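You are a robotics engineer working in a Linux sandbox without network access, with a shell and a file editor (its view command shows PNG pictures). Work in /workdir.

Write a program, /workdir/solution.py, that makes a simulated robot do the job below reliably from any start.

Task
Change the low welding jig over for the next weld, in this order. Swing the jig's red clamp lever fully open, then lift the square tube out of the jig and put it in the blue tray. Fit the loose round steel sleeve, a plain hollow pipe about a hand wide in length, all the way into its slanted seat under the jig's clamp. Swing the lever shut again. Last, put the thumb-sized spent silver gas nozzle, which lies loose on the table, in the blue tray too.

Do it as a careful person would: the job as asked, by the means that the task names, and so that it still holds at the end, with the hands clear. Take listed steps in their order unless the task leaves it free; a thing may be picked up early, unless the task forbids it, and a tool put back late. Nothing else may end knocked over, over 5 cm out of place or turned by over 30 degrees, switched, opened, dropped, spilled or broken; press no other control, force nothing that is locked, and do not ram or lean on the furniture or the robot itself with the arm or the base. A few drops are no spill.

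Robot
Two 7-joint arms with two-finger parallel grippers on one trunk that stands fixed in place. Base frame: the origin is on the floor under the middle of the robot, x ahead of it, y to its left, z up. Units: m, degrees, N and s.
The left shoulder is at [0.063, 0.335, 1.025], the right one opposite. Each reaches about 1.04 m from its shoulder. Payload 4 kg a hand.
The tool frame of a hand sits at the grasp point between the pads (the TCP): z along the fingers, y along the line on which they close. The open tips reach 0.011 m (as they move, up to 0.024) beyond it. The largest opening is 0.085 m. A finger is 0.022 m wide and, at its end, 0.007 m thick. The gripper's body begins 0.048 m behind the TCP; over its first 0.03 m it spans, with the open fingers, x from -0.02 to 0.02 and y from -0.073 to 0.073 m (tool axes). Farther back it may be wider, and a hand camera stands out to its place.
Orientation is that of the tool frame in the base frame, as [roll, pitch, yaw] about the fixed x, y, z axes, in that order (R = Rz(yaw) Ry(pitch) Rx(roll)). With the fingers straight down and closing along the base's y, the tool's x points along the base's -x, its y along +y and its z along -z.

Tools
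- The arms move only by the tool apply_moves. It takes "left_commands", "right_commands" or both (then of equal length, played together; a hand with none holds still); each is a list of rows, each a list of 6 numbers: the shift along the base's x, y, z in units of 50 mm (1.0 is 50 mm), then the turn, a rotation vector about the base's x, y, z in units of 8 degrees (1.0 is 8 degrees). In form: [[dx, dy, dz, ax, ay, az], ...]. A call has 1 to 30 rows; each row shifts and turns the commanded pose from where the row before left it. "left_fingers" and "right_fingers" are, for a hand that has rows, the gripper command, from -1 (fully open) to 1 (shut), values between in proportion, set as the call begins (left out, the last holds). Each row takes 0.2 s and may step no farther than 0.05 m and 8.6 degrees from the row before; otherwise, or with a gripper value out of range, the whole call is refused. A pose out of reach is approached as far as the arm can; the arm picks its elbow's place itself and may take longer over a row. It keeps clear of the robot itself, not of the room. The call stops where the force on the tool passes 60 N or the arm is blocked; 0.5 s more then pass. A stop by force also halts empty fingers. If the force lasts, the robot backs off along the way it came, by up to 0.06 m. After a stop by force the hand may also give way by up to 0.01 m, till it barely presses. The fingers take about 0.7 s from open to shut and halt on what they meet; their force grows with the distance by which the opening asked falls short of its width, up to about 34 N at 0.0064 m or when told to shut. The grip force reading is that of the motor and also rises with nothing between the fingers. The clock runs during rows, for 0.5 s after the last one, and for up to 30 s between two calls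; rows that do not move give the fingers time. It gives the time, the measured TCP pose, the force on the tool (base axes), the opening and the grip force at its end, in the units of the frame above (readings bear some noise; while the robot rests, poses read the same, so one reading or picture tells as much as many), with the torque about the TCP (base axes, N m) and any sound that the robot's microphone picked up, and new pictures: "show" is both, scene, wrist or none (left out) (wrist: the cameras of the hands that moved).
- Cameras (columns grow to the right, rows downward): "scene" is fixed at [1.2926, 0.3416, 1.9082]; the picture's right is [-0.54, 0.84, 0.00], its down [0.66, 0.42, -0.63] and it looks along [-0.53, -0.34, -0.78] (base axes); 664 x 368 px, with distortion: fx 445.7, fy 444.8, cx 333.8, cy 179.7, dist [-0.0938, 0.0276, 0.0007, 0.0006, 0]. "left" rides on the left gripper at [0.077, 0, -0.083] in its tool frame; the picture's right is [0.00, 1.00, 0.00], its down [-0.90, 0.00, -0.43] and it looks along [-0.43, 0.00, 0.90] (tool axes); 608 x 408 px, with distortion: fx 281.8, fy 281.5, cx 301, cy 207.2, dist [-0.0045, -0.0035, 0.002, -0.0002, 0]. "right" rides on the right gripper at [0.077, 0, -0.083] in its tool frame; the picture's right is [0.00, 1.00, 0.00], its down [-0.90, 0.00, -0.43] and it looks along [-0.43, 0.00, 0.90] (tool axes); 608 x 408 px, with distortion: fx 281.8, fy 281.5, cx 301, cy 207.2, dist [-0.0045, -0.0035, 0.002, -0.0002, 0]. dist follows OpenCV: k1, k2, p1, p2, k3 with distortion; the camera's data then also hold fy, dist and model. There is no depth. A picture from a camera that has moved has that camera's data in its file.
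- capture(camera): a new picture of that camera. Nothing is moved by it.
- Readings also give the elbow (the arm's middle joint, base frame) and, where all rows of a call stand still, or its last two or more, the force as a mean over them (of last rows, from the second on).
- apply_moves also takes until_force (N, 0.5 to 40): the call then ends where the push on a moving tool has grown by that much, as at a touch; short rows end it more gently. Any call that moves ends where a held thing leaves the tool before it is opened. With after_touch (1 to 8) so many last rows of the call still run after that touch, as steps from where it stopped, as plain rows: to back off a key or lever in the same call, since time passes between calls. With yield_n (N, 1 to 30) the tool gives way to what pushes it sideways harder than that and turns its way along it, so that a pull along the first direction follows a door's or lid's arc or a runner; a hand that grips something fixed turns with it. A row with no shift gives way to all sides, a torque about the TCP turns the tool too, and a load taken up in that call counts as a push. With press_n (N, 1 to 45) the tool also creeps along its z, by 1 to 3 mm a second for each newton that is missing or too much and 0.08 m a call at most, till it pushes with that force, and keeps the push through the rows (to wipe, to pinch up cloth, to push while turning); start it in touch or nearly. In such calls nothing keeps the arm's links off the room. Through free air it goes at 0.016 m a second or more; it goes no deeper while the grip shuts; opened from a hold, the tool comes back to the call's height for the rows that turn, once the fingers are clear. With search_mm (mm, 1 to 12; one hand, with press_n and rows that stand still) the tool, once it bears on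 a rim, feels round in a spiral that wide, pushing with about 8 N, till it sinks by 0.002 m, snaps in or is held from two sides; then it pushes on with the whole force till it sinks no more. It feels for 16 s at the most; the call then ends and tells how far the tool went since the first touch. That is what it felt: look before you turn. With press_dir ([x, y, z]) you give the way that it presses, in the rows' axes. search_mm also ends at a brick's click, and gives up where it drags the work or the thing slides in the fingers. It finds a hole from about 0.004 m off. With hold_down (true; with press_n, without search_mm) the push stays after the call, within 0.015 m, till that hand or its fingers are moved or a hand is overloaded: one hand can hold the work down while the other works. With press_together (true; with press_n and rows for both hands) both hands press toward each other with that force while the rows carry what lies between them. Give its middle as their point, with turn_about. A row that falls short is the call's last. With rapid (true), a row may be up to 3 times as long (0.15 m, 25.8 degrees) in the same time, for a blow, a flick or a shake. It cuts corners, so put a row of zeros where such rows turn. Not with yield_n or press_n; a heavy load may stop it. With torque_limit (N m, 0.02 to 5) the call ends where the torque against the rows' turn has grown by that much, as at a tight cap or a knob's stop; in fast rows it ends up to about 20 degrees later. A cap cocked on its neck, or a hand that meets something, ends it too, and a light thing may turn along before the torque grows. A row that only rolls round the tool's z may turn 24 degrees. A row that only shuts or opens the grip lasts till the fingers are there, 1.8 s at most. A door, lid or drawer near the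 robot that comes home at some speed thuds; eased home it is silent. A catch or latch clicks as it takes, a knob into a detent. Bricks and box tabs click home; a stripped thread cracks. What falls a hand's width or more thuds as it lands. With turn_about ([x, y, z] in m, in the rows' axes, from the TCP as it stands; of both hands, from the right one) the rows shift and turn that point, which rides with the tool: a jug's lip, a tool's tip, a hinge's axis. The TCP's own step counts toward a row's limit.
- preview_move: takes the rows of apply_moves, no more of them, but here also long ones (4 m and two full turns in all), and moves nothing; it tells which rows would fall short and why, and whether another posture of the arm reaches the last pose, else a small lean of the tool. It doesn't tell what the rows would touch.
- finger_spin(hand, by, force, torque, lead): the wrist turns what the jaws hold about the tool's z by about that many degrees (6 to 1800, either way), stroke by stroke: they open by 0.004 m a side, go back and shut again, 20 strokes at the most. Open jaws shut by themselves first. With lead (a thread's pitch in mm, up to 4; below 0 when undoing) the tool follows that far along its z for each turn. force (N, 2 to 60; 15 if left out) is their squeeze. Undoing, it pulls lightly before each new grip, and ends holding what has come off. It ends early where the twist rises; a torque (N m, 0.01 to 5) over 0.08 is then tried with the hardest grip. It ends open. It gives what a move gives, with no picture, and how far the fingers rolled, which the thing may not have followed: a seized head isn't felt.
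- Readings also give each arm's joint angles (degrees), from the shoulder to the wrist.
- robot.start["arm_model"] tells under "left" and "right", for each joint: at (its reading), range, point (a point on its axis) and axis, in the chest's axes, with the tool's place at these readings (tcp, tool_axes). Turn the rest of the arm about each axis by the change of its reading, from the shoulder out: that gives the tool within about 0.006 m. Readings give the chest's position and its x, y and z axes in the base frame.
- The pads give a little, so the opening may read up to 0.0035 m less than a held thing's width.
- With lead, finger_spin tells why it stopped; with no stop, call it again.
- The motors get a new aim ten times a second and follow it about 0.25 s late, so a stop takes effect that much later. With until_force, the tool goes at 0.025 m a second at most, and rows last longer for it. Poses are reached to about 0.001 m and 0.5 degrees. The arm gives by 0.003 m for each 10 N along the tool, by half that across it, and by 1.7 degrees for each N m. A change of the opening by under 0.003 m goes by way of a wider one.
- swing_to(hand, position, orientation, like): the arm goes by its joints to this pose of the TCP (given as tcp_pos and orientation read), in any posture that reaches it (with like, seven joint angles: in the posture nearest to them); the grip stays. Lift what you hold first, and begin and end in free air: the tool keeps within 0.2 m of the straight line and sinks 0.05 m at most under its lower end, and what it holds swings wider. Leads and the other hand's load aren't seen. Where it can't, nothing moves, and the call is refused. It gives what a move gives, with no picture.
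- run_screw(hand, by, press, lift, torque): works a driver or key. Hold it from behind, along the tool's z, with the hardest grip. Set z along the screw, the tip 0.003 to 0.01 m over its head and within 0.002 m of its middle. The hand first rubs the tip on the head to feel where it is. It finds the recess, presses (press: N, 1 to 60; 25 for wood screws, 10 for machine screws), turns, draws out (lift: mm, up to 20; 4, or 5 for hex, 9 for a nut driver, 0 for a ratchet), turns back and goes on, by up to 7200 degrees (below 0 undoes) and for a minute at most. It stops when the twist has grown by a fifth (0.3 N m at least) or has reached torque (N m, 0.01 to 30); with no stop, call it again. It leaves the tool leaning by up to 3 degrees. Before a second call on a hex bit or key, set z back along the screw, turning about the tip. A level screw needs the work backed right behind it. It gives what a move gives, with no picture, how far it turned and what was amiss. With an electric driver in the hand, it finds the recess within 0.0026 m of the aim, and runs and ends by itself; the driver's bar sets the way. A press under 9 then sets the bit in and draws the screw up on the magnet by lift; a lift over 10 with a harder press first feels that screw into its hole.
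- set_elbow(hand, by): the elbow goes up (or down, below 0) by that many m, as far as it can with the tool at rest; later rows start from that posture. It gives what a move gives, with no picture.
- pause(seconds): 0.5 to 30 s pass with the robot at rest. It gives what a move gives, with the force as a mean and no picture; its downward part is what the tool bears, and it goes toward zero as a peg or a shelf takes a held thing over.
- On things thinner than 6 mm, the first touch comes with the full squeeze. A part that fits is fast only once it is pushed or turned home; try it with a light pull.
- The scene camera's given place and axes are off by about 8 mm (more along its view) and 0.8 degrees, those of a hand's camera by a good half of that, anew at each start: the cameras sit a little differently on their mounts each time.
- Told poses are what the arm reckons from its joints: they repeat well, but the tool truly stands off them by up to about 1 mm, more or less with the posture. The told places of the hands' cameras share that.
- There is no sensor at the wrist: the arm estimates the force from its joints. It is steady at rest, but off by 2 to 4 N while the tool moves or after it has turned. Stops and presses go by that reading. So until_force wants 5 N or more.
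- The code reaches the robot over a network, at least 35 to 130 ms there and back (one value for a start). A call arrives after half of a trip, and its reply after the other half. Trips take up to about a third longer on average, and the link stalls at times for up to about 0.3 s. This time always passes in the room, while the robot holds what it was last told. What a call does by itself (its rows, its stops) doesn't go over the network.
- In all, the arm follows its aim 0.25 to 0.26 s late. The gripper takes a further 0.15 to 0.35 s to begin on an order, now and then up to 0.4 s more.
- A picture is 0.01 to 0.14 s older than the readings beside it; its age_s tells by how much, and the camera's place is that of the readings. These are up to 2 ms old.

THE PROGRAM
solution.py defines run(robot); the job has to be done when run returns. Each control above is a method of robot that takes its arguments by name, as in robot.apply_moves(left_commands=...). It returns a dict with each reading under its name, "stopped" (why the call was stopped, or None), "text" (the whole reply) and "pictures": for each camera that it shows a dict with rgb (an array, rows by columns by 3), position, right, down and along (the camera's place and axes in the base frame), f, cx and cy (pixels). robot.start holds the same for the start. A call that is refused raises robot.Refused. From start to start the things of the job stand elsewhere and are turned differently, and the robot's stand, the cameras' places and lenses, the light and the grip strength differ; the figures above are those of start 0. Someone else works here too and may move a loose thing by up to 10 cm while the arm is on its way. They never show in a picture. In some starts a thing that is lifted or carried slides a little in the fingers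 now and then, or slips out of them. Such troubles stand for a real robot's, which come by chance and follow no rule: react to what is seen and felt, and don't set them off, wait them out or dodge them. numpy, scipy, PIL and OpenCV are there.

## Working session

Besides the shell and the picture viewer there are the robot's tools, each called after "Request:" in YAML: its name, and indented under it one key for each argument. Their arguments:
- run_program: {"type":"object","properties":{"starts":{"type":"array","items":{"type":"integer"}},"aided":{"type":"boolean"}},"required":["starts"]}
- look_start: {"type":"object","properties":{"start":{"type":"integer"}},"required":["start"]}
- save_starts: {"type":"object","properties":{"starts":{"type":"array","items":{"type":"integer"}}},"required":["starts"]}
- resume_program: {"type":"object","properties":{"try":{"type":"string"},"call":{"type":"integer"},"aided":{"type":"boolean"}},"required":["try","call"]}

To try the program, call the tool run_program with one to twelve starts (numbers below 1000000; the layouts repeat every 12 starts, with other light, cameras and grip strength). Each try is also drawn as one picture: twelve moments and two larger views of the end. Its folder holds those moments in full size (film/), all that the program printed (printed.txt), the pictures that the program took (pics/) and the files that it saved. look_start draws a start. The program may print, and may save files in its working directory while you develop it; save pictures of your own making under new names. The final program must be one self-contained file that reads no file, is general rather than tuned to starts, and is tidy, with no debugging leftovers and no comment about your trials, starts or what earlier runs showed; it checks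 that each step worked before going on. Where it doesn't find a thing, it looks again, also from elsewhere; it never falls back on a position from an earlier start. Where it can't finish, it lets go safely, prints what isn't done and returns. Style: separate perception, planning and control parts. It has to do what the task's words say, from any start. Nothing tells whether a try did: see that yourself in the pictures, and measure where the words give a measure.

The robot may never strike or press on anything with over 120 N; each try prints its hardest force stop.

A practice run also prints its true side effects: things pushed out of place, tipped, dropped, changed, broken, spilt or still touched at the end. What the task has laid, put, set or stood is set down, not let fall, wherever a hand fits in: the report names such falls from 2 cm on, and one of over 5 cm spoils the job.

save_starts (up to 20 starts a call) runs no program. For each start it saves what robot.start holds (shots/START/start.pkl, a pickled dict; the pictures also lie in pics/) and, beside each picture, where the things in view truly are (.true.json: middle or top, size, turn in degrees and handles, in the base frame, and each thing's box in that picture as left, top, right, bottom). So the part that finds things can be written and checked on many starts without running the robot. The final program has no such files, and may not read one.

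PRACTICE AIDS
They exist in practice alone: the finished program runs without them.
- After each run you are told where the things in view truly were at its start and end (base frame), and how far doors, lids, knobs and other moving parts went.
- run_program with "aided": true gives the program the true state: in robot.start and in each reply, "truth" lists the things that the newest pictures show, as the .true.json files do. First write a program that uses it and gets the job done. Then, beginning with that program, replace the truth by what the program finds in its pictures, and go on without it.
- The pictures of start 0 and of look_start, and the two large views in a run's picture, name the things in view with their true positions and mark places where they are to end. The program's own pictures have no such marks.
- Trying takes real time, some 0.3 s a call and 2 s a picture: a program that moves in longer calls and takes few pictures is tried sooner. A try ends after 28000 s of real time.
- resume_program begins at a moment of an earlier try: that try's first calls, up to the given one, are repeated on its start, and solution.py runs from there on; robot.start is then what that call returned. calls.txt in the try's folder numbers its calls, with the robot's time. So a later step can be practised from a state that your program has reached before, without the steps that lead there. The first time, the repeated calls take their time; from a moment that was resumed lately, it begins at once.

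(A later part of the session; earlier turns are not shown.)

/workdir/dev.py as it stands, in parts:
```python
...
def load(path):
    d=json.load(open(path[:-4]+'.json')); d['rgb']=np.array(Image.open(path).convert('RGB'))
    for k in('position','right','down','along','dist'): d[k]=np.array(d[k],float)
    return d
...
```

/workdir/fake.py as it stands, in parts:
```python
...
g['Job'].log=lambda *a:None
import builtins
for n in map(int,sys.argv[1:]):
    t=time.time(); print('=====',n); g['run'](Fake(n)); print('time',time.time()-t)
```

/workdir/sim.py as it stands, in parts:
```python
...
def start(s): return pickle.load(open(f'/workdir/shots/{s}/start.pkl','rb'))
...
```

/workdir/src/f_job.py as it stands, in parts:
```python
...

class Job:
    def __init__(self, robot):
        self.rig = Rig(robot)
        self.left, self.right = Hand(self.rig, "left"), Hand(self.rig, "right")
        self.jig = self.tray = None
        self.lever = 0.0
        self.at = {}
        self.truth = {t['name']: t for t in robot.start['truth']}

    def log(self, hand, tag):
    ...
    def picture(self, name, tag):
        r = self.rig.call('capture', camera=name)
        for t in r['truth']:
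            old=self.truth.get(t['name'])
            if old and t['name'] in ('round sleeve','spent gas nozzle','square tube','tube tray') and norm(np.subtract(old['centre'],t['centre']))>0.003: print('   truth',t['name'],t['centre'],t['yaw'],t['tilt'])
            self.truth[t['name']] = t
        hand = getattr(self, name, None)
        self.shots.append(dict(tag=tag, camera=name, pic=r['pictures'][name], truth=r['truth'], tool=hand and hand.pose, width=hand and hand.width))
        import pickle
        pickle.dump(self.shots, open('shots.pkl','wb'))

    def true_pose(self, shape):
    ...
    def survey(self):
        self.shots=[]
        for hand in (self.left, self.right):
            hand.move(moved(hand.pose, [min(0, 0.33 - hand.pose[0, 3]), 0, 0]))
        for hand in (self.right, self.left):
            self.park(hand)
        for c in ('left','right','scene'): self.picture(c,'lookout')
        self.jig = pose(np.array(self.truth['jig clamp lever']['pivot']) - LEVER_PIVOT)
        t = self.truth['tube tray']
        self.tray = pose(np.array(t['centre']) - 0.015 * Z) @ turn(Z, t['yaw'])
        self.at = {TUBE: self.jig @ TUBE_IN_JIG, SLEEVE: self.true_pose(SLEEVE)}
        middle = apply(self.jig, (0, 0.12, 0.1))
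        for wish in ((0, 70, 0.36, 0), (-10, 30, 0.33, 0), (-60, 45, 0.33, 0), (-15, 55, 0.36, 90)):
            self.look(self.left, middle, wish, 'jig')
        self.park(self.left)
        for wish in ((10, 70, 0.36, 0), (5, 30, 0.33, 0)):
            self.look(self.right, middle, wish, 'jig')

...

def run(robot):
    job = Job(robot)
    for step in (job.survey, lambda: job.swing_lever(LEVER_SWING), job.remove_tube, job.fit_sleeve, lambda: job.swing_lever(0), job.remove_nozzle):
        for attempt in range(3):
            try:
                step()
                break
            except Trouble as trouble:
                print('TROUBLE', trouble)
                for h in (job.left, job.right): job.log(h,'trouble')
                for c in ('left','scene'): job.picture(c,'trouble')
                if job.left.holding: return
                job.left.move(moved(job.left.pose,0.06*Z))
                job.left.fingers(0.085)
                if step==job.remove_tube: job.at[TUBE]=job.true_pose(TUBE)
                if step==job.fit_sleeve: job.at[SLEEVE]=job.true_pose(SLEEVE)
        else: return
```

View /workdir/viz/m.png

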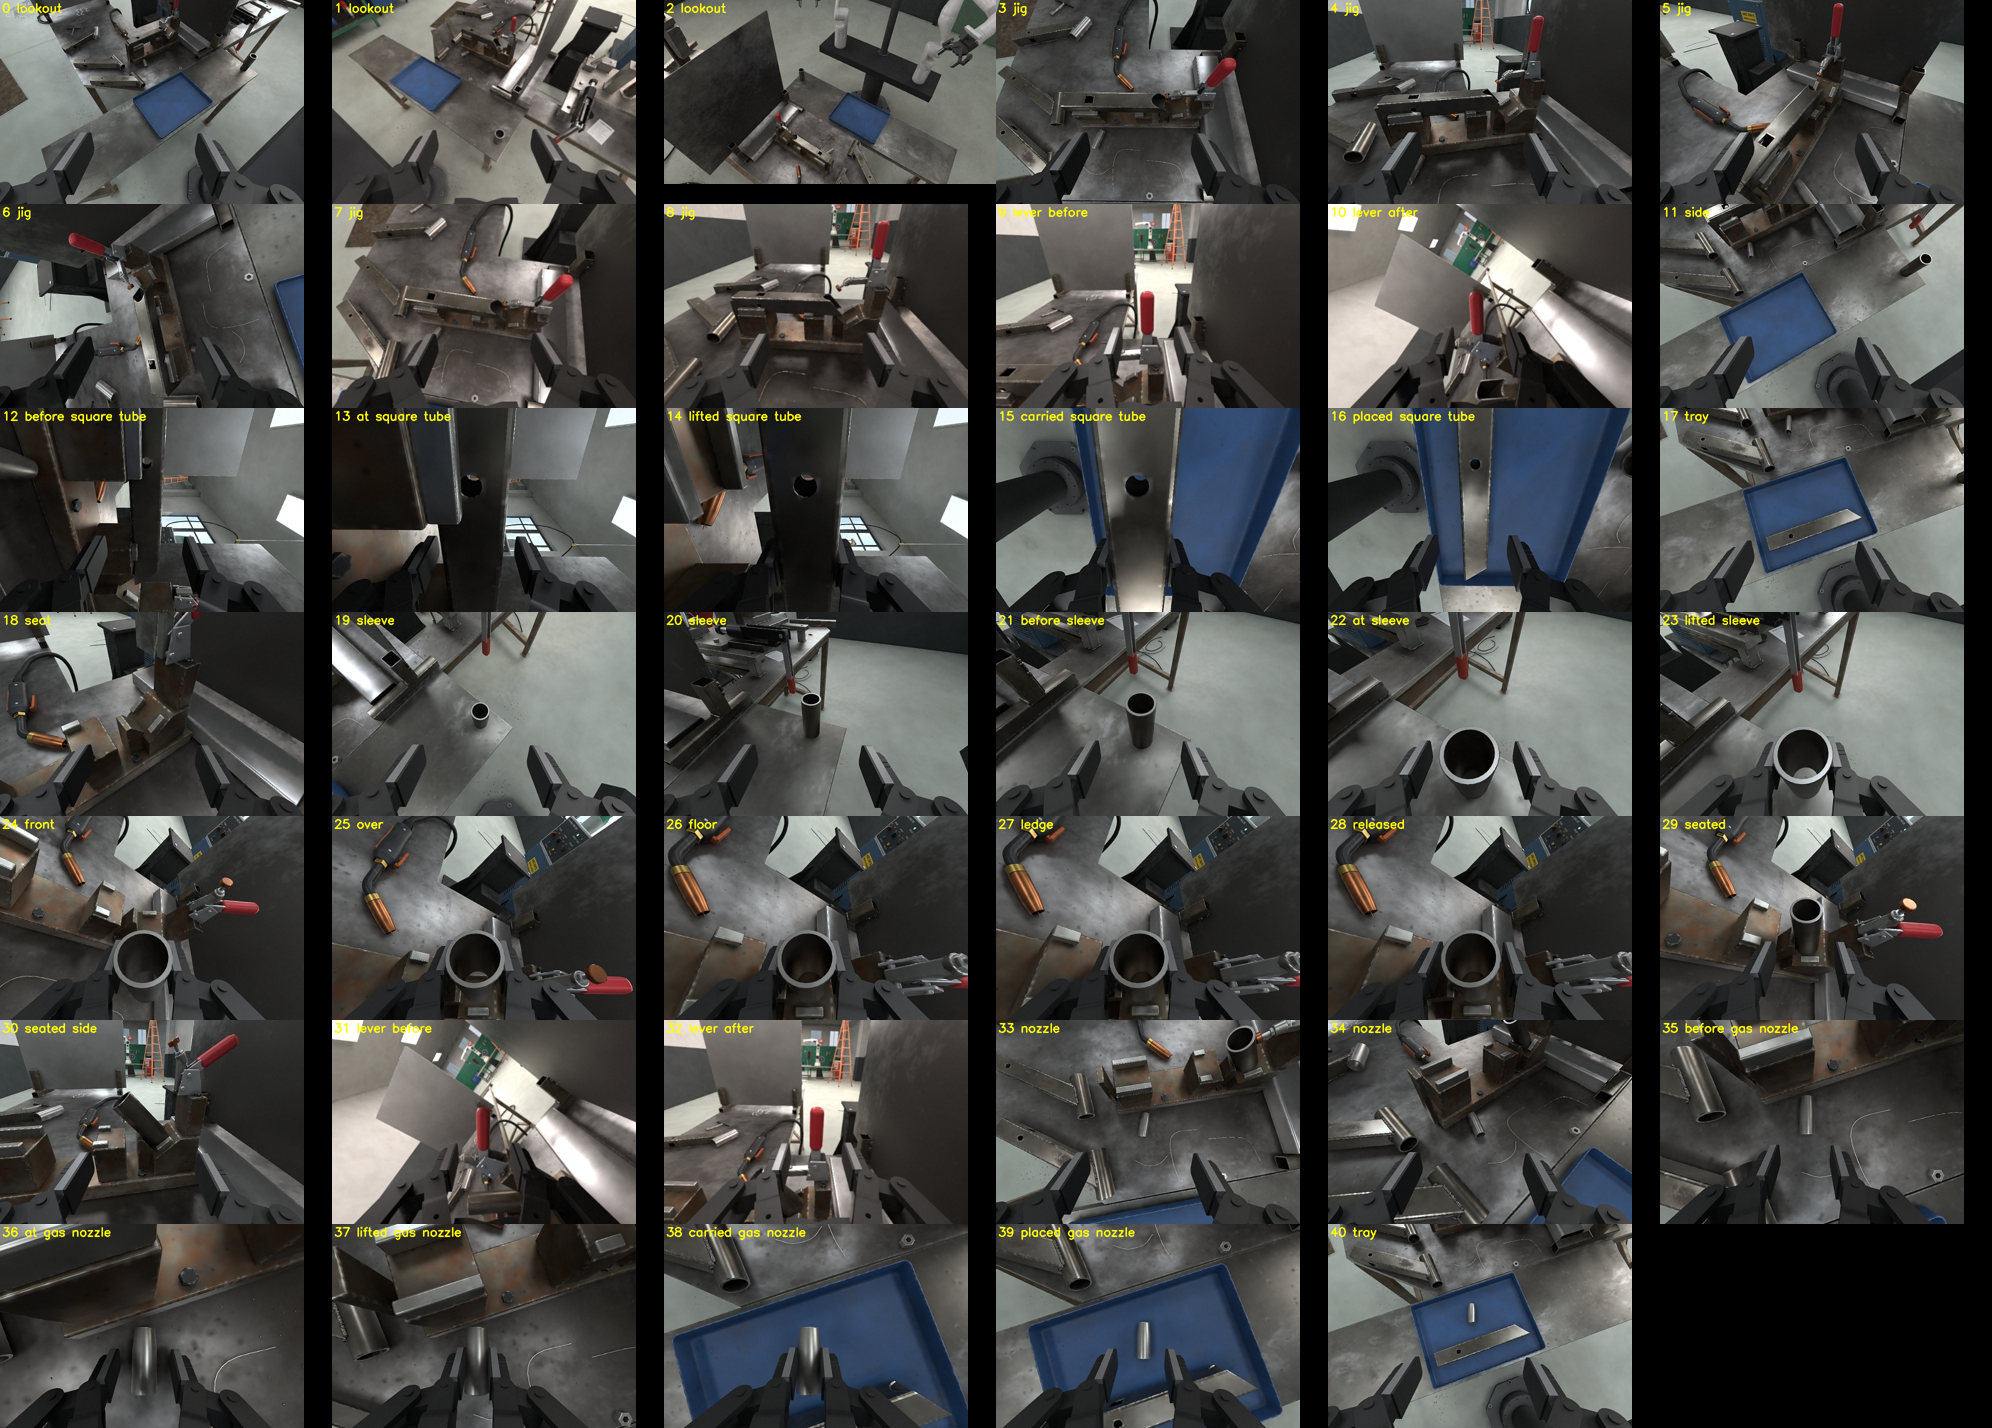

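```bash
cd /workdir; python3 - <<'EOF'
s=open('src/f_job.py').read()
s=s.replace('class Job:','''import builtins
def print(*a):
    with open('log.txt','a') as f: builtins.print(*a,file=f)
    if str(a[0]).startswith('TROUBLE'): builtins.print(*a)


class Job:''',1)
s=s.replace('''        import pickle
        pickle.dump(self.shots, open('shots.pkl','wb'))
''','')
s=s.replace('''def run(robot):
    job = Job(robot)
''','''def run(robot):
    job = Job(robot)
    try: run2(job)
    finally:
        import pickle
        pickle.dump(job.shots, open('shots.pkl','wb'))

def run2(job):
''')
s=s.replace("        self.shots=[]\n","").replace("        self.at = {}\n","        self.at = {}\n        self.shots=[dict(tag='start',camera=c,pic=p,truth=robot.start['truth'],tool=None if c=='scene' else getattr(self,c).pose,width=0.085) for c,p in robot.start['pictures'].items()]\n")
open('src/f_job.py','w').write(s)
EOF
cat src/[a-z]_*.py > solution.py; python3 -c "
import pickle
for s in pickle.load(open('runs/004_start0/shots.pkl','rb')):
    for t in s['truth']:
        if 'side clamp' in t['name']: print({k:v for k,v in t.items() if k!='box'})
" | sort -u
```

```text
{'name': 'side clamp lever', 'centre': [0.674, -0.6, 0.703], 'handles': [[0.673, -0.6, 0.664]], 'moves': 'turns', 'axis': [0.0, 1.0, 0.0], 'pivot': [0.678, -0.6, 0.842], 'now': -0.0, 'shut_open': [0.0, 110.0]}
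```

Request:
run_program:
  starts: [1,2,3,5,6,7]
  aided: true

```text
start 1: the program ran to its end; ended at 286 s after 161 calls; force stops 0; side effects: none; picture: runs/005_start1/film.png
truly, at the start (base frame, m): jig clamp lever middle [0.736, -0.072, 0.947], turned to -0.0 degrees (shut 0.0, open 55.0); square tube middle [0.736, 0.111, 0.817], turned -90.0 degrees; tube tray middle [0.324, 0.304, 0.72], turned -95.0 degrees; round sleeve middle [0.439, -0.273, 0.755], turned -22.0 degrees; sleeve seat top [0.736, -0.039, 0.786], turned -90.0 degrees; spent gas nozzle middle [0.658, 0.185, 0.715], turned -109.0 degrees; right spatter screen middle [0.816, -0.214, 1.041], turned 180.0 degrees; jig clamp arm middle [0.736, -0.034, 0.873], turned to 0.0 degrees (shut -1.0, open 97.0); nut middle [0.514, 0.032, 0.709], turned -80.0 degrees; wire offcut middle [0.572, 0.182, 0.707], turned -90.0 degrees; wire offcut middle [0.577, 0.099, 0.707], turned -90.0 degrees; wire offcut middle [0.567, -0.014, 0.707], turned -90.0 degrees
truly, at the end (base frame, m): jig clamp lever middle [0.736, -0.072, 0.947], turned to -0.0 degrees (shut 0.0, open 55.0); square tube middle [0.374, 0.3, 0.729], turned -95.0 degrees; tube tray middle [0.324, 0.304, 0.72], turned -95.0 degrees; round sleeve middle [0.735, -0.005, 0.823], turned 27.0 degrees; sleeve seat top [0.736, -0.039, 0.786], turned -90.0 degrees; spent gas nozzle middle [0.284, 0.377, 0.719], turned -153.0 degrees; wire offcut middle [0.572, 0.182, 0.707], turned -90.0 degrees; welded bracket middle [0.627, 0.374, 0.725], turned -125.0 degrees
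truly, parts that move: jig clamp lever turns from 0 (shut) to 55 (open) degrees: -0 at the start, -0 to 55 on the way, -0 at the end; jig clamp arm turns from -1 (shut) to 97 (open) degrees: 0 at the start, 0 to 95 on the way, -0 at the end; side clamp ram slides from -1 (shut) to 51 (open) mm: -0 at the start, -0 to -0 on the way, -0 at the end; torch trigger turns from 0 (shut) to 8 (open) degrees: -0 at the start, -0 to -0 on the way, -0 at the end; side clamp lever turns from 0 (shut) to 110 (open) degrees: -0 at the start, -0 to -0 on the way, -0 at the end

start 2: the program ran to its end; ended at 281 s after 155 calls; force stops 0; side effects: none; picture: runs/005_start2/film.png
truly, at the start (base frame, m): jig clamp lever middle [0.886, -0.122, 0.947], turned to -0.0 degrees (shut 0.0, open 55.0); square tube middle [0.886, 0.06, 0.817], turned -90.0 degrees; tube tray middle [0.51, 0.17, 0.72], turned -90.0 degrees; round sleeve middle [0.592, -0.074, 0.755], turned -102.0 degrees; sleeve seat top [0.886, -0.089, 0.786], turned -90.0 degrees; spent gas nozzle middle [0.808, 0.135, 0.715], turned -109.0 degrees
truly, at the end (base frame, m): jig clamp lever middle [0.886, -0.122, 0.947], turned to -0.0 degrees (shut 0.0, open 55.0); square tube middle [0.461, 0.169, 0.729], turned -90.0 degrees; tube tray middle [0.51, 0.17, 0.72], turned -90.0 degrees; round sleeve middle [0.887, -0.055, 0.823], turned -33.0 degrees; sleeve seat top [0.886, -0.089, 0.786], turned -90.0 degrees; spent gas nozzle middle [0.555, 0.17, 0.719], turned -109.0 degrees; wire offcut middle [0.722, 0.132, 0.707], turned -90.0 degrees; nut middle [0.664, -0.018, 0.709], turned -80.0 degrees
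truly, parts that move: jig clamp lever turns from 0 (shut) to 55 (open) degrees: -0 at the start, -0 to 55 on the way, -0 at the end; jig clamp arm turns from -1 (shut) to 97 (open) degrees: 0 at the start, 0 to 95 on the way, -0 at the end; torch trigger turns from 0 (shut) to 8 (open) degrees: -0 at the start, -0 to -0 on the way, -0 at the end; side clamp lever turns from 0 (shut) to 110 (open) degrees: -0 at the start, -0 to -0 on the way, -0 at the end

start 3: the program ran to its end; ended at 294 s after 157 calls; force stops 0; side effects: none; picture: runs/005_start3/film.png
truly, at the start (base frame, m): jig clamp lever middle [0.886, -0.122, 0.947], turned to -0.0 degrees (shut 0.0, open 55.0); square tube middle [0.886, 0.06, 0.817], turned -90.0 degrees; tube tray middle [0.484, 0.205, 0.72], turned -95.0 degrees; round sleeve middle [0.482, -0.193, 0.755], turned 37.0 degrees; sleeve seat top [0.886, -0.089, 0.786], turned -90.0 degrees; spent gas nozzle middle [0.808, 0.135, 0.715], turned -109.0 degrees; nut middle [0.664, -0.018, 0.709], turned -80.0 degrees
truly, at the end (base frame, m): jig clamp lever middle [0.886, -0.122, 0.947], turned to -0.0 degrees (shut 0.0, open 55.0); square tube middle [0.435, 0.209, 0.729], turned -95.0 degrees; tube tray middle [0.484, 0.205, 0.72], turned -95.0 degrees; round sleeve middle [0.888, -0.055, 0.823], turned 123.0 degrees; sleeve seat top [0.886, -0.089, 0.786], turned -90.0 degrees; spent gas nozzle middle [0.529, 0.202, 0.719], turned -109.0 degrees; wire offcut middle [0.722, 0.132, 0.707], turned -90.0 degrees; nut middle [0.664, -0.018, 0.709], turned -80.0 degrees; welded bracket middle [0.777, 0.324, 0.725], turned -125.0 degrees; wire offcut middle [0.727, 0.049, 0.707], turned -90.0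 degrees
truly, parts that move: jig clamp lever turns from 0 (shut) to 55 (open) degrees: -0 at the start, -0 to 55 on the way, -0 at the end; jig clamp arm turns from -1 (shut) to 97 (open) degrees: 0 at the start, 0 to 95 on the way, -0 at the end; torch trigger turns from 0 (shut) to 8 (open) degrees: -0 at the start, -0 to -0 on the way, -0 at the end; side clamp lever turns from 0 (shut) to 110 (open) degrees: -0 at the start, -0 to -0 on the way, -0 at the end

start 5: the program ran to its end; ended at 279 s after 152 calls; force stops 0; side effects: none; picture: runs/005_start5/film.png
truly, at the start (base frame, m): jig clamp lever middle [0.886, -0.172, 0.947], turned to -0.0 degrees (shut 0.0, open 55.0); square tube middle [0.886, 0.011, 0.817], turned -90.0 degrees; tube tray middle [0.51, 0.12, 0.72], turned -90.0 degrees; round sleeve middle [0.417, -0.329, 0.755], turned 5.0 degrees; sleeve seat top [0.886, -0.139, 0.786], turned -90.0 degrees; spent gas nozzle middle [0.808, 0.085, 0.715], turned -109.0 degrees
truly, at the end (base frame, m): jig clamp lever middle [0.886, -0.172, 0.947], turned to 0.0 degrees (shut 0.0, open 55.0); square tube middle [0.461, 0.12, 0.729], turned -90.0 degrees; tube tray middle [0.51, 0.12, 0.72], turned -90.0 degrees; round sleeve middle [0.885, -0.105, 0.823], turned 55.0 degrees; sleeve seat top [0.886, -0.139, 0.786], turned -90.0 degrees; spent gas nozzle middle [0.555, 0.12, 0.719], turned -109.0 degrees; wire offcut middle [0.722, 0.082, 0.707], turned -90.0 degrees; nut middle [0.664, -0.068, 0.709], turned -80.0 degrees
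truly, parts that move: jig clamp lever turns from 0 (shut) to 55 (open) degrees: -0 at the start, -0 to 55 on the way, 0 at the end; jig clamp arm turns from -1 (shut) to 97 (open) degrees: 0 at the start, 0 to 95 on the way, -0 at the end; torch trigger turns from 0 (shut) to 8 (open) degrees: -0 at the start, -0 to -0 on the way, -0 at the end; side clamp lever turns from 0 (shut) to 110 (open) degrees: -0 at the start, -0 to -0 on the way, -0 at the end

start 6: the program ran to its end; ended at 214 s after 127 calls; force stops 0; side effects: none; picture: runs/005_start6/film.png
truly, at the start (base frame, m): jig clamp lever middle [0.836, -0.172, 0.947], turned to -0.0 degrees (shut 0.0, open 55.0); square tube middle [0.836, 0.01, 0.817], turned -90.0 degrees; tube tray middle [0.46, 0.12, 0.72], turned -90.0 degrees; round sleeve middle [0.565, -0.256, 0.755], turned 62.0 degrees; sleeve seat top [0.836, -0.139, 0.786], turned -90.0 degrees; spent gas nozzle middle [0.758, 0.085, 0.715], turned -109.0 degrees
truly, at the end (base frame, m): jig clamp lever middle [0.836, -0.213, 0.925], turned to 55.0 degrees (shut 0.0, open 55.0); square tube middle [0.411, 0.118, 0.729], turned -90.0 degrees; tube tray middle [0.46, 0.12, 0.72], turned -90.0 degrees; round sleeve middle [0.835, -0.105, 0.823], turned 127.0 degrees; sleeve seat top [0.836, -0.139, 0.786], turned -90.0 degrees; spent gas nozzle middle [0.758, 0.085, 0.715], turned -109.0 degrees
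truly, parts that move: jig clamp lever turns from 0 (shut) to 55 (open) degrees: -0 at the start, -0 to 55 on the way, 55 at the end; jig clamp arm turns from -1 (shut) to 97 (open) degrees: 0 at the start, 0 to 95 on the way, 95 at the end; torch trigger turns from 0 (shut) to 8 (open) degrees: -0 at the start, -0 to -0 on the way, -0 at the end; side clamp lever turns from 0 (shut) to 110 (open) degrees: -0 at the start, -0 to -0 on the way, -0 at the end
TROUBLE swing_to was refused: it found no way there; nothing moved
TROUBLE swing_to was refused: it found no way there; nothing moved
TROUBLE swing_to was refused: it found no way there; nothing moved

start 7: the program ran to its end; ended at 290 s after 156 calls; force stops 0; side effects: none; picture: runs/005_start7/film.png
truly, at the start (base frame, m): jig clamp lever middle [0.836, -0.122, 0.947], turned to -0.0 degrees (shut 0.0, open 55.0); square tube middle [0.836, 0.06, 0.817], turned -90.0 degrees; tube tray middle [0.458, 0.258, 0.72], turned 93.0 degrees; round sleeve middle [0.474, -0.048, 0.755], turned -27.0 degrees; sleeve seat top [0.836, -0.089, 0.786], turned -90.0 degrees; spent gas nozzle middle [0.758, 0.135, 0.715], turned -109.0 degrees
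truly, at the end (base frame, m): jig clamp lever middle [0.836, -0.122, 0.947], turned to 0.0 degrees (shut 0.0, open 55.0); square tube middle [0.509, 0.26, 0.729], turned -87.0 degrees; tube tray middle [0.458, 0.258, 0.72], turned 93.0 degrees; round sleeve middle [0.836, -0.055, 0.823], turned 53.0 degrees; sleeve seat top [0.836, -0.089, 0.786], turned -90.0 degrees; spent gas nozzle middle [0.413, 0.257, 0.719], turned -154.0 degrees; welded bracket middle [0.727, 0.324, 0.725], turned -125.0 degrees; wire offcut middle [0.672, 0.132, 0.707], turned -90.0 degrees
truly, parts that move: jig clamp lever turns from 0 (shut) to 55 (open) degrees: -0 at the start, -0 to 55 on the way, 0 at the end; jig clamp arm turns from -1 (shut) to 97 (open) degrees: 0 at the start, 0 to 95 on the way, -0 at the end; torch trigger turns from 0 (shut) to 8 (open) degrees: -0 at the start, -0 to -0 on the way, -0 at the end; side clamp ram slides from -1 (shut) to 51 (open) mm: -0 at the start, -0 to -0 on the way, -0 at the end; side clamp lever turns from 0 (shut) to 110 (open) degrees: -0 at the start, -0 to -0 on the way, -0 at the end
```

```bash
cd /workdir; ls; wc -l src/*.py *.py; cat src/a_geometry.py src/b_shapes.py
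```

```text
dev.py
fake.py
fitmodel.py
he002.npy
he003.npy
kin.py
m2.py
m3.py
model.pkl
mont.py
pics
runs
shots
shots.pkl
shots.py
sim.py
solution.py
src
start0
viz
x1.py
x_lib.py
   100 src/a_geometry.py
   172 src/b_shapes.py
   350 src/d_planning.py
   115 src/e_control.py
   232 src/f_job.py
    69 dev.py
    30 fake.py
   110 fitmodel.py
    13 kin.py
    11 m2.py
    39 m3.py
    12 mont.py
     9 shots.py
    14 sim.py
   969 solution.py
    43 x1.py
    47 x_lib.py
  2335 total
"""Change the welding jig over: lever open, tube out, sleeve in, lever shut, nozzle away.

The parts, in order: geometry, shapes, perception, planning, control, the job.
Lengths are in metres, poses are 4 x 4 matrices in the robot's base frame.
"""
from dataclasses import dataclass
from itertools import product

import cv2
import numpy as np
from scipy import ndimage
from scipy.optimize import least_squares
from scipy.spatial import ConvexHull
from scipy.spatial.transform import Rotation


class Trouble(Exception):
    """A step did not go as it should."""


# ======================================================================================
# Geometry
# ======================================================================================

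X, Y, Z = np.eye(3)


def norm(v):
    return np.linalg.norm(v, axis=-1)


def unit(v):
    return np.asarray(v, float) / np.maximum(norm(v), 1e-12)[..., None]


def pose(place=(0, 0, 0), axes=np.eye(3)):
    T = np.eye(4)
    T[:3, :3], T[:3, 3] = axes, place
    return T


def turn(axis, degrees):
    """A pure rotation about an axis through the origin."""
    return pose(axes=Rotation.from_rotvec(unit(axis) * np.radians(degrees)).as_matrix())


def frame(place, z, x):
    """The pose with this z axis whose x axis is as near to x as can be."""
    z = unit(z)
    x = unit(x - z * (z @ x))
    return pose(place, np.column_stack([x, np.cross(z, x), z]))


def inverse(T):
    return np.linalg.inv(T)


def moved(T, shift):
    """The pose shifted along the base's axes."""
    T = T.copy()
    T[..., :3, 3] += shift
    return T


def backed(T, distance):
    """The pose drawn back along its own z axis."""
    return moved(T, -distance * T[..., :3, 2])


def apply(T, points):
    return np.asarray(points) @ np.swapaxes(T[..., :3, :3], -1, -2) + (
        T[:3, 3] if T.ndim == 2 else T[..., None, :3, 3])


def difference(A, B):
    """The shift and the rotation vector (base axes) that lead from pose A to pose B."""
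    spin = B[..., :3, :3] @ np.swapaxes(A[..., :3, :3], -1, -2)
    return B[..., :3, 3] - A[..., :3, 3], Rotation.from_matrix(spin).as_rotvec()


def stepped(T, shift, spin):
    T = moved(T, shift)
    T[..., :3, :3] = Rotation.from_rotvec(spin).as_matrix() @ T[..., :3, :3]
    return T


def angle_between(a, b):
    return np.degrees(np.arccos(np.clip(unit(a) @ unit(b), -1, 1)))


def roll_pitch_yaw(T):
    """In degrees; holds also where the pitch is a right angle."""
    yaw = np.degrees(np.arctan2(T[1, 0], T[0, 0]))
    rest = turn(Z, -yaw) @ T
    roll, pitch = np.degrees([np.arctan2(-rest[1, 2], rest[1, 1]), np.arctan2(-rest[2, 0], rest[0, 0])])
    return [float(roll), float(pitch), float(yaw)]


def heading(degrees):
    return np.array([np.cos(np.radians(degrees)), np.sin(np.radians(degrees)), 0.0])


# ======================================================================================
# Shapes: sizes of the things and of the robot. Where things stand comes from pictures.
# ======================================================================================

# The jig's frame has its origin on the table under the lever's pivot, z up, y along
# the tube and x along the pivot.
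SEAT_SLANT = 40.7
SEAT = pose((0, 0.0350, 0.0785)) @ turn(X, -SEAT_SLANT)    # foot of the seated sleeve, z its axis
LEVER_PIVOT = np.array([0, 0, 0.192])
LEVER_SWING = 55.0
HANDLE_SPAN, HANDLE_RADIUS = (0.024, 0.093), 0.0105         # the red part, from the pivot

# Loose things have their origin in their middle and z along their length.
TUBE_LENGTH, TUBE_SIDE = 0.257, 0.040
TUBE_IN_JIG = frame((0, 0.1825, 0.112), Y, X)
TUBE_BALANCE = 0.008                                       # from the middle to the square end
SLEEVE_LENGTH, SLEEVE_RADIUS, SLEEVE_BORE = 0.100, 0.0185, 0.0148
NOZZLE_LENGTH, NOZZLE_RADIUS = 0.056, 0.011

# The tray's frame has its origin on the table under its middle and x along its length.
TRAY_SIZE, TRAY_FLOOR = np.array([0.32, 0.24, 0.03]), 0.004

# The hand camera in the tool's frame: x right, y down, z along the view.
CAMERA = frame((0.077, 0, -0.083), (-0.43, 0, 0.90), Y)


def prism(x0, x1, outline):
    """Corners of a solid with this (y, z) outline that runs from x0 to x1; sizes in mm."""
    return np.array([(x, y, z) for x in (x0, x1) for y, z in outline]) / 1000


def slab(x0, x1, y0, y1, z0, z1):
    return prism(x0, x1, [(y0, z0), (y1, z0), (y1, z1), (y0, z1)])


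JIG_SOLIDS = [
    slab(-41, 41, -36, 328, 0, 27),                                                  # base
    prism(-34, 34, [(-22, 27), (52.5, 27), (52.5, 62.7), (10.7, 98.7), (-22, 98.7)]),  # seat
    prism(-16, 16, [(49, 27), (77.3, 27), (77.3, 91), (69.2, 91), (49, 67)]),        # ledge
    slab(-29.5, 29.5, -24.3, 0, 98.7, 163.8),                                        # clamp post
    slab(-33.7, 33.7, 98.9, 144.3, 27, 92),                                          # tube rests
    slab(-33.7, 33.7, 233.6, 300.8, 27, 92),
    slab(-15.8, 15.8, 313.3, 322.9, 27, 120.2),                                      # end stop
] + [solid for s in (-1, 1) for solid in (
    prism(21.1 * s, 29.8 * s, [(43.4, 70.5), (22.5, 88.5), (28.5, 95.5), (49.4, 77.5)]),  # cheeks
    slab(21.8 * s, 31.6 * s, 122.7, 144, 92, 99.1),                                  # tube guides
    slab(21.8 * s, 31.6 * s, 235.7, 297.8, 92, 106.9),
    prism(10.4 * s, 12.5 * s, [(-24, 163.8), (15.2, 163.8), (9.7, 200.8), (-13.6, 200.8)]),  # clamp
)]


@dataclass
class Block:
    """An obstacle: a box with these half sizes, rounded off by a radius."""
    at: np.ndarray
    half: tuple
    radius: float = 0.0


def block(at, x0, x1, y0, y1, z0, z1):
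    low, high = np.array([x0, y0, z0]), np.array([x1, y1, z1])
    return Block(at @ pose((low + high) / 2), (high - low) / 2)


def rod(a, b, radius):
    a, b = np.asarray(a, float), np.asarray(b, float)
    return Block(frame((a + b) / 2, b - a, np.array([0.53, 0.71, 0.13])), (0, 0, norm(b - a) / 2), radius)


def lever_pose(jig, angle):
    """The lever's frame: origin in the pivot, z along the handle."""
    return jig @ pose(LEVER_PIVOT) @ turn(X, angle)


def jig_blocks(jig):
    return [
        block(jig, -0.041, 0.041, -0.036, 0.328, 0, 0.028),
        block(jig, -0.034, 0.034, -0.022, 0.053, 0, 0.064),
        block(jig @ SEAT, -0.034, 0.034, -0.032, 0.024, -0.03, 0.009),
        block(jig, -0.016, 0.016, 0.049, 0.078, 0, 0.091),
        block(jig, -0.034, 0.034, -0.025, 0.004, 0, 0.166),
        block(jig, -0.016, 0.016, -0.025, 0.016, 0.16, 0.201),
        block(jig, -0.034, 0.034, 0.098, 0.145, 0, 0.1),
        block(jig, -0.034, 0.034, 0.233, 0.301, 0, 0.107),
        block(jig, -0.016, 0.016, 0.313, 0.323, 0, 0.121),
    ]


def clamp_arm_block(jig, lever_angle):
    """The arm with the pad, which swings up as the lever opens."""
    arm = jig @ pose((0, 0.008, 0.173)) @ turn(X, 94 * lever_angle / LEVER_SWING)
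    return block(arm, -0.009, 0.009, 0, 0.066, -0.026, 0.012)


def handle_block(jig, lever_angle):
    ends = apply(lever_pose(jig, lever_angle), [(0, 0, 0.02), (0, 0, 0.085)])
    return rod(*ends, HANDLE_RADIUS + 0.001)


def bench_blocks(jig):
    """The table and what stands on it round the jig."""
    return [
        block(jig, -0.56, 0.9, -0.42, 0.95, -0.06, 0),                 # table tops
        block(jig, -0.24, 0.40, -0.20, -0.175, 0, 0.68),               # spatter screen
        block(jig, -0.228, -0.188, -0.185, -0.14, 0, 0.14),            # its post and foot
        block(jig, -0.228, -0.188, -0.26, -0.028, 0, 0.035),
        block(jig, -0.19, 0.2, -0.135, -0.05, 0, 0.042),               # box section
        block(jig, -0.21, 0.35, 0.35, 0.65, 0, 0.042),                 # finished brackets
        block(jig, 0.08, 0.5, 0.15, 0.26, 0, 0.035),                   # torch
        block(jig, -0.26, 0.9, -1.2, -0.26, 0, 0.3),                   # the next bench
    ]


def tray_blocks(tray):
    x, y, z = TRAY_SIZE[0] / 2, TRAY_SIZE[1] / 2, TRAY_SIZE[2]
    return [block(tray, -x, x, -y, y, 0, TRAY_FLOOR),
            block(tray, -x, x, y - 0.005, y, 0, z), block(tray, -x, x, -y, 0.005 - y, 0, z),
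            block(tray, x - 0.005, x, -y, y, 0, z), block(tray, -x, 0.005 - x, -y, y, 0, z)]


def trunk_blocks():
    return [block(np.eye(4), -0.1, 0.185, -0.5, 0.5, 0.6, 0.745), rod((-0.05, 0, 0.7), (-0.05, 0, 1.8), 0.04),
            block(np.eye(4), -1.0, -0.35, -2, 2, 0, 2.5)]


@dataclass(frozen=True)
class Shape:
    """A loose thing, as far as gripping it and keeping clear of it go."""
    name: str
    length: float
    width: float
    radius: float      # of the balls that enclose it
    square: bool = False

    def block(self, at):
        rounding = 0 if self.square else 0.4 * self.width
        return Block(at, np.array([self.width, self.width, self.length]) / 2 - rounding, rounding)

    def balls(self):
        end = self.length / 2 - self.width / 4
        along = np.linspace(-end, end, int(self.length / self.width * 1.5) + 1)
        return np.array([(0, 0, z, self.radius) for z in along])


TUBE = Shape("square tube", TUBE_LENGTH, TUBE_SIDE, 0.029, square=True)
SLEEVE = Shape("sleeve", SLEEVE_LENGTH, 2 * SLEEVE_RADIUS, 0.022)
NOZZLE = Shape("gas nozzle", NOZZLE_LENGTH, 2 * NOZZLE_RADIUS, 0.013)

FULL_OPENING = 0.085


def finger_reach(opening):
    """How far the finger tips stand beyond the TCP."""
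    return np.sqrt(0.057 ** 2 - (opening / 2 - 0.005) ** 2) - 0.032


def finger_balls(opening):
    """Balls (x, y, z, radius) in the tool's frame that enclose the fingers."""
    y, tip = opening / 2, finger_reach(opening)
    one = [(x, y + 0.0035, tip - z, 0.0045) for x in (-0.0075, 0.0075) for z in (0.0035, 0.016)]
    one += [(0, y + 0.008, tip - 0.029, 0.012), (0, y + 0.016, tip - 0.047, 0.015)]
    return np.array(one + [(x, -y, z, r) for x, y, z, r in one])


HAND_BALLS = np.array(
    [(0, y, -0.066, 0.021) for y in (-0.054, -0.027, 0, 0.027, 0.054)]
    + [(0, 0, z, 0.043) for z in (-0.112, -0.15, -0.19, -0.23, -0.27)]
    + [(-0.042, 0, z, 0.02) for z in (-0.093, -0.11)]
    + [(0.082, 0, -0.095, 0.024), (0.056, 0, -0.115, 0.016)]
    + [(0.06, y, -0.15, 0.026) for y in (-0.028, 0, 0.028)])
```

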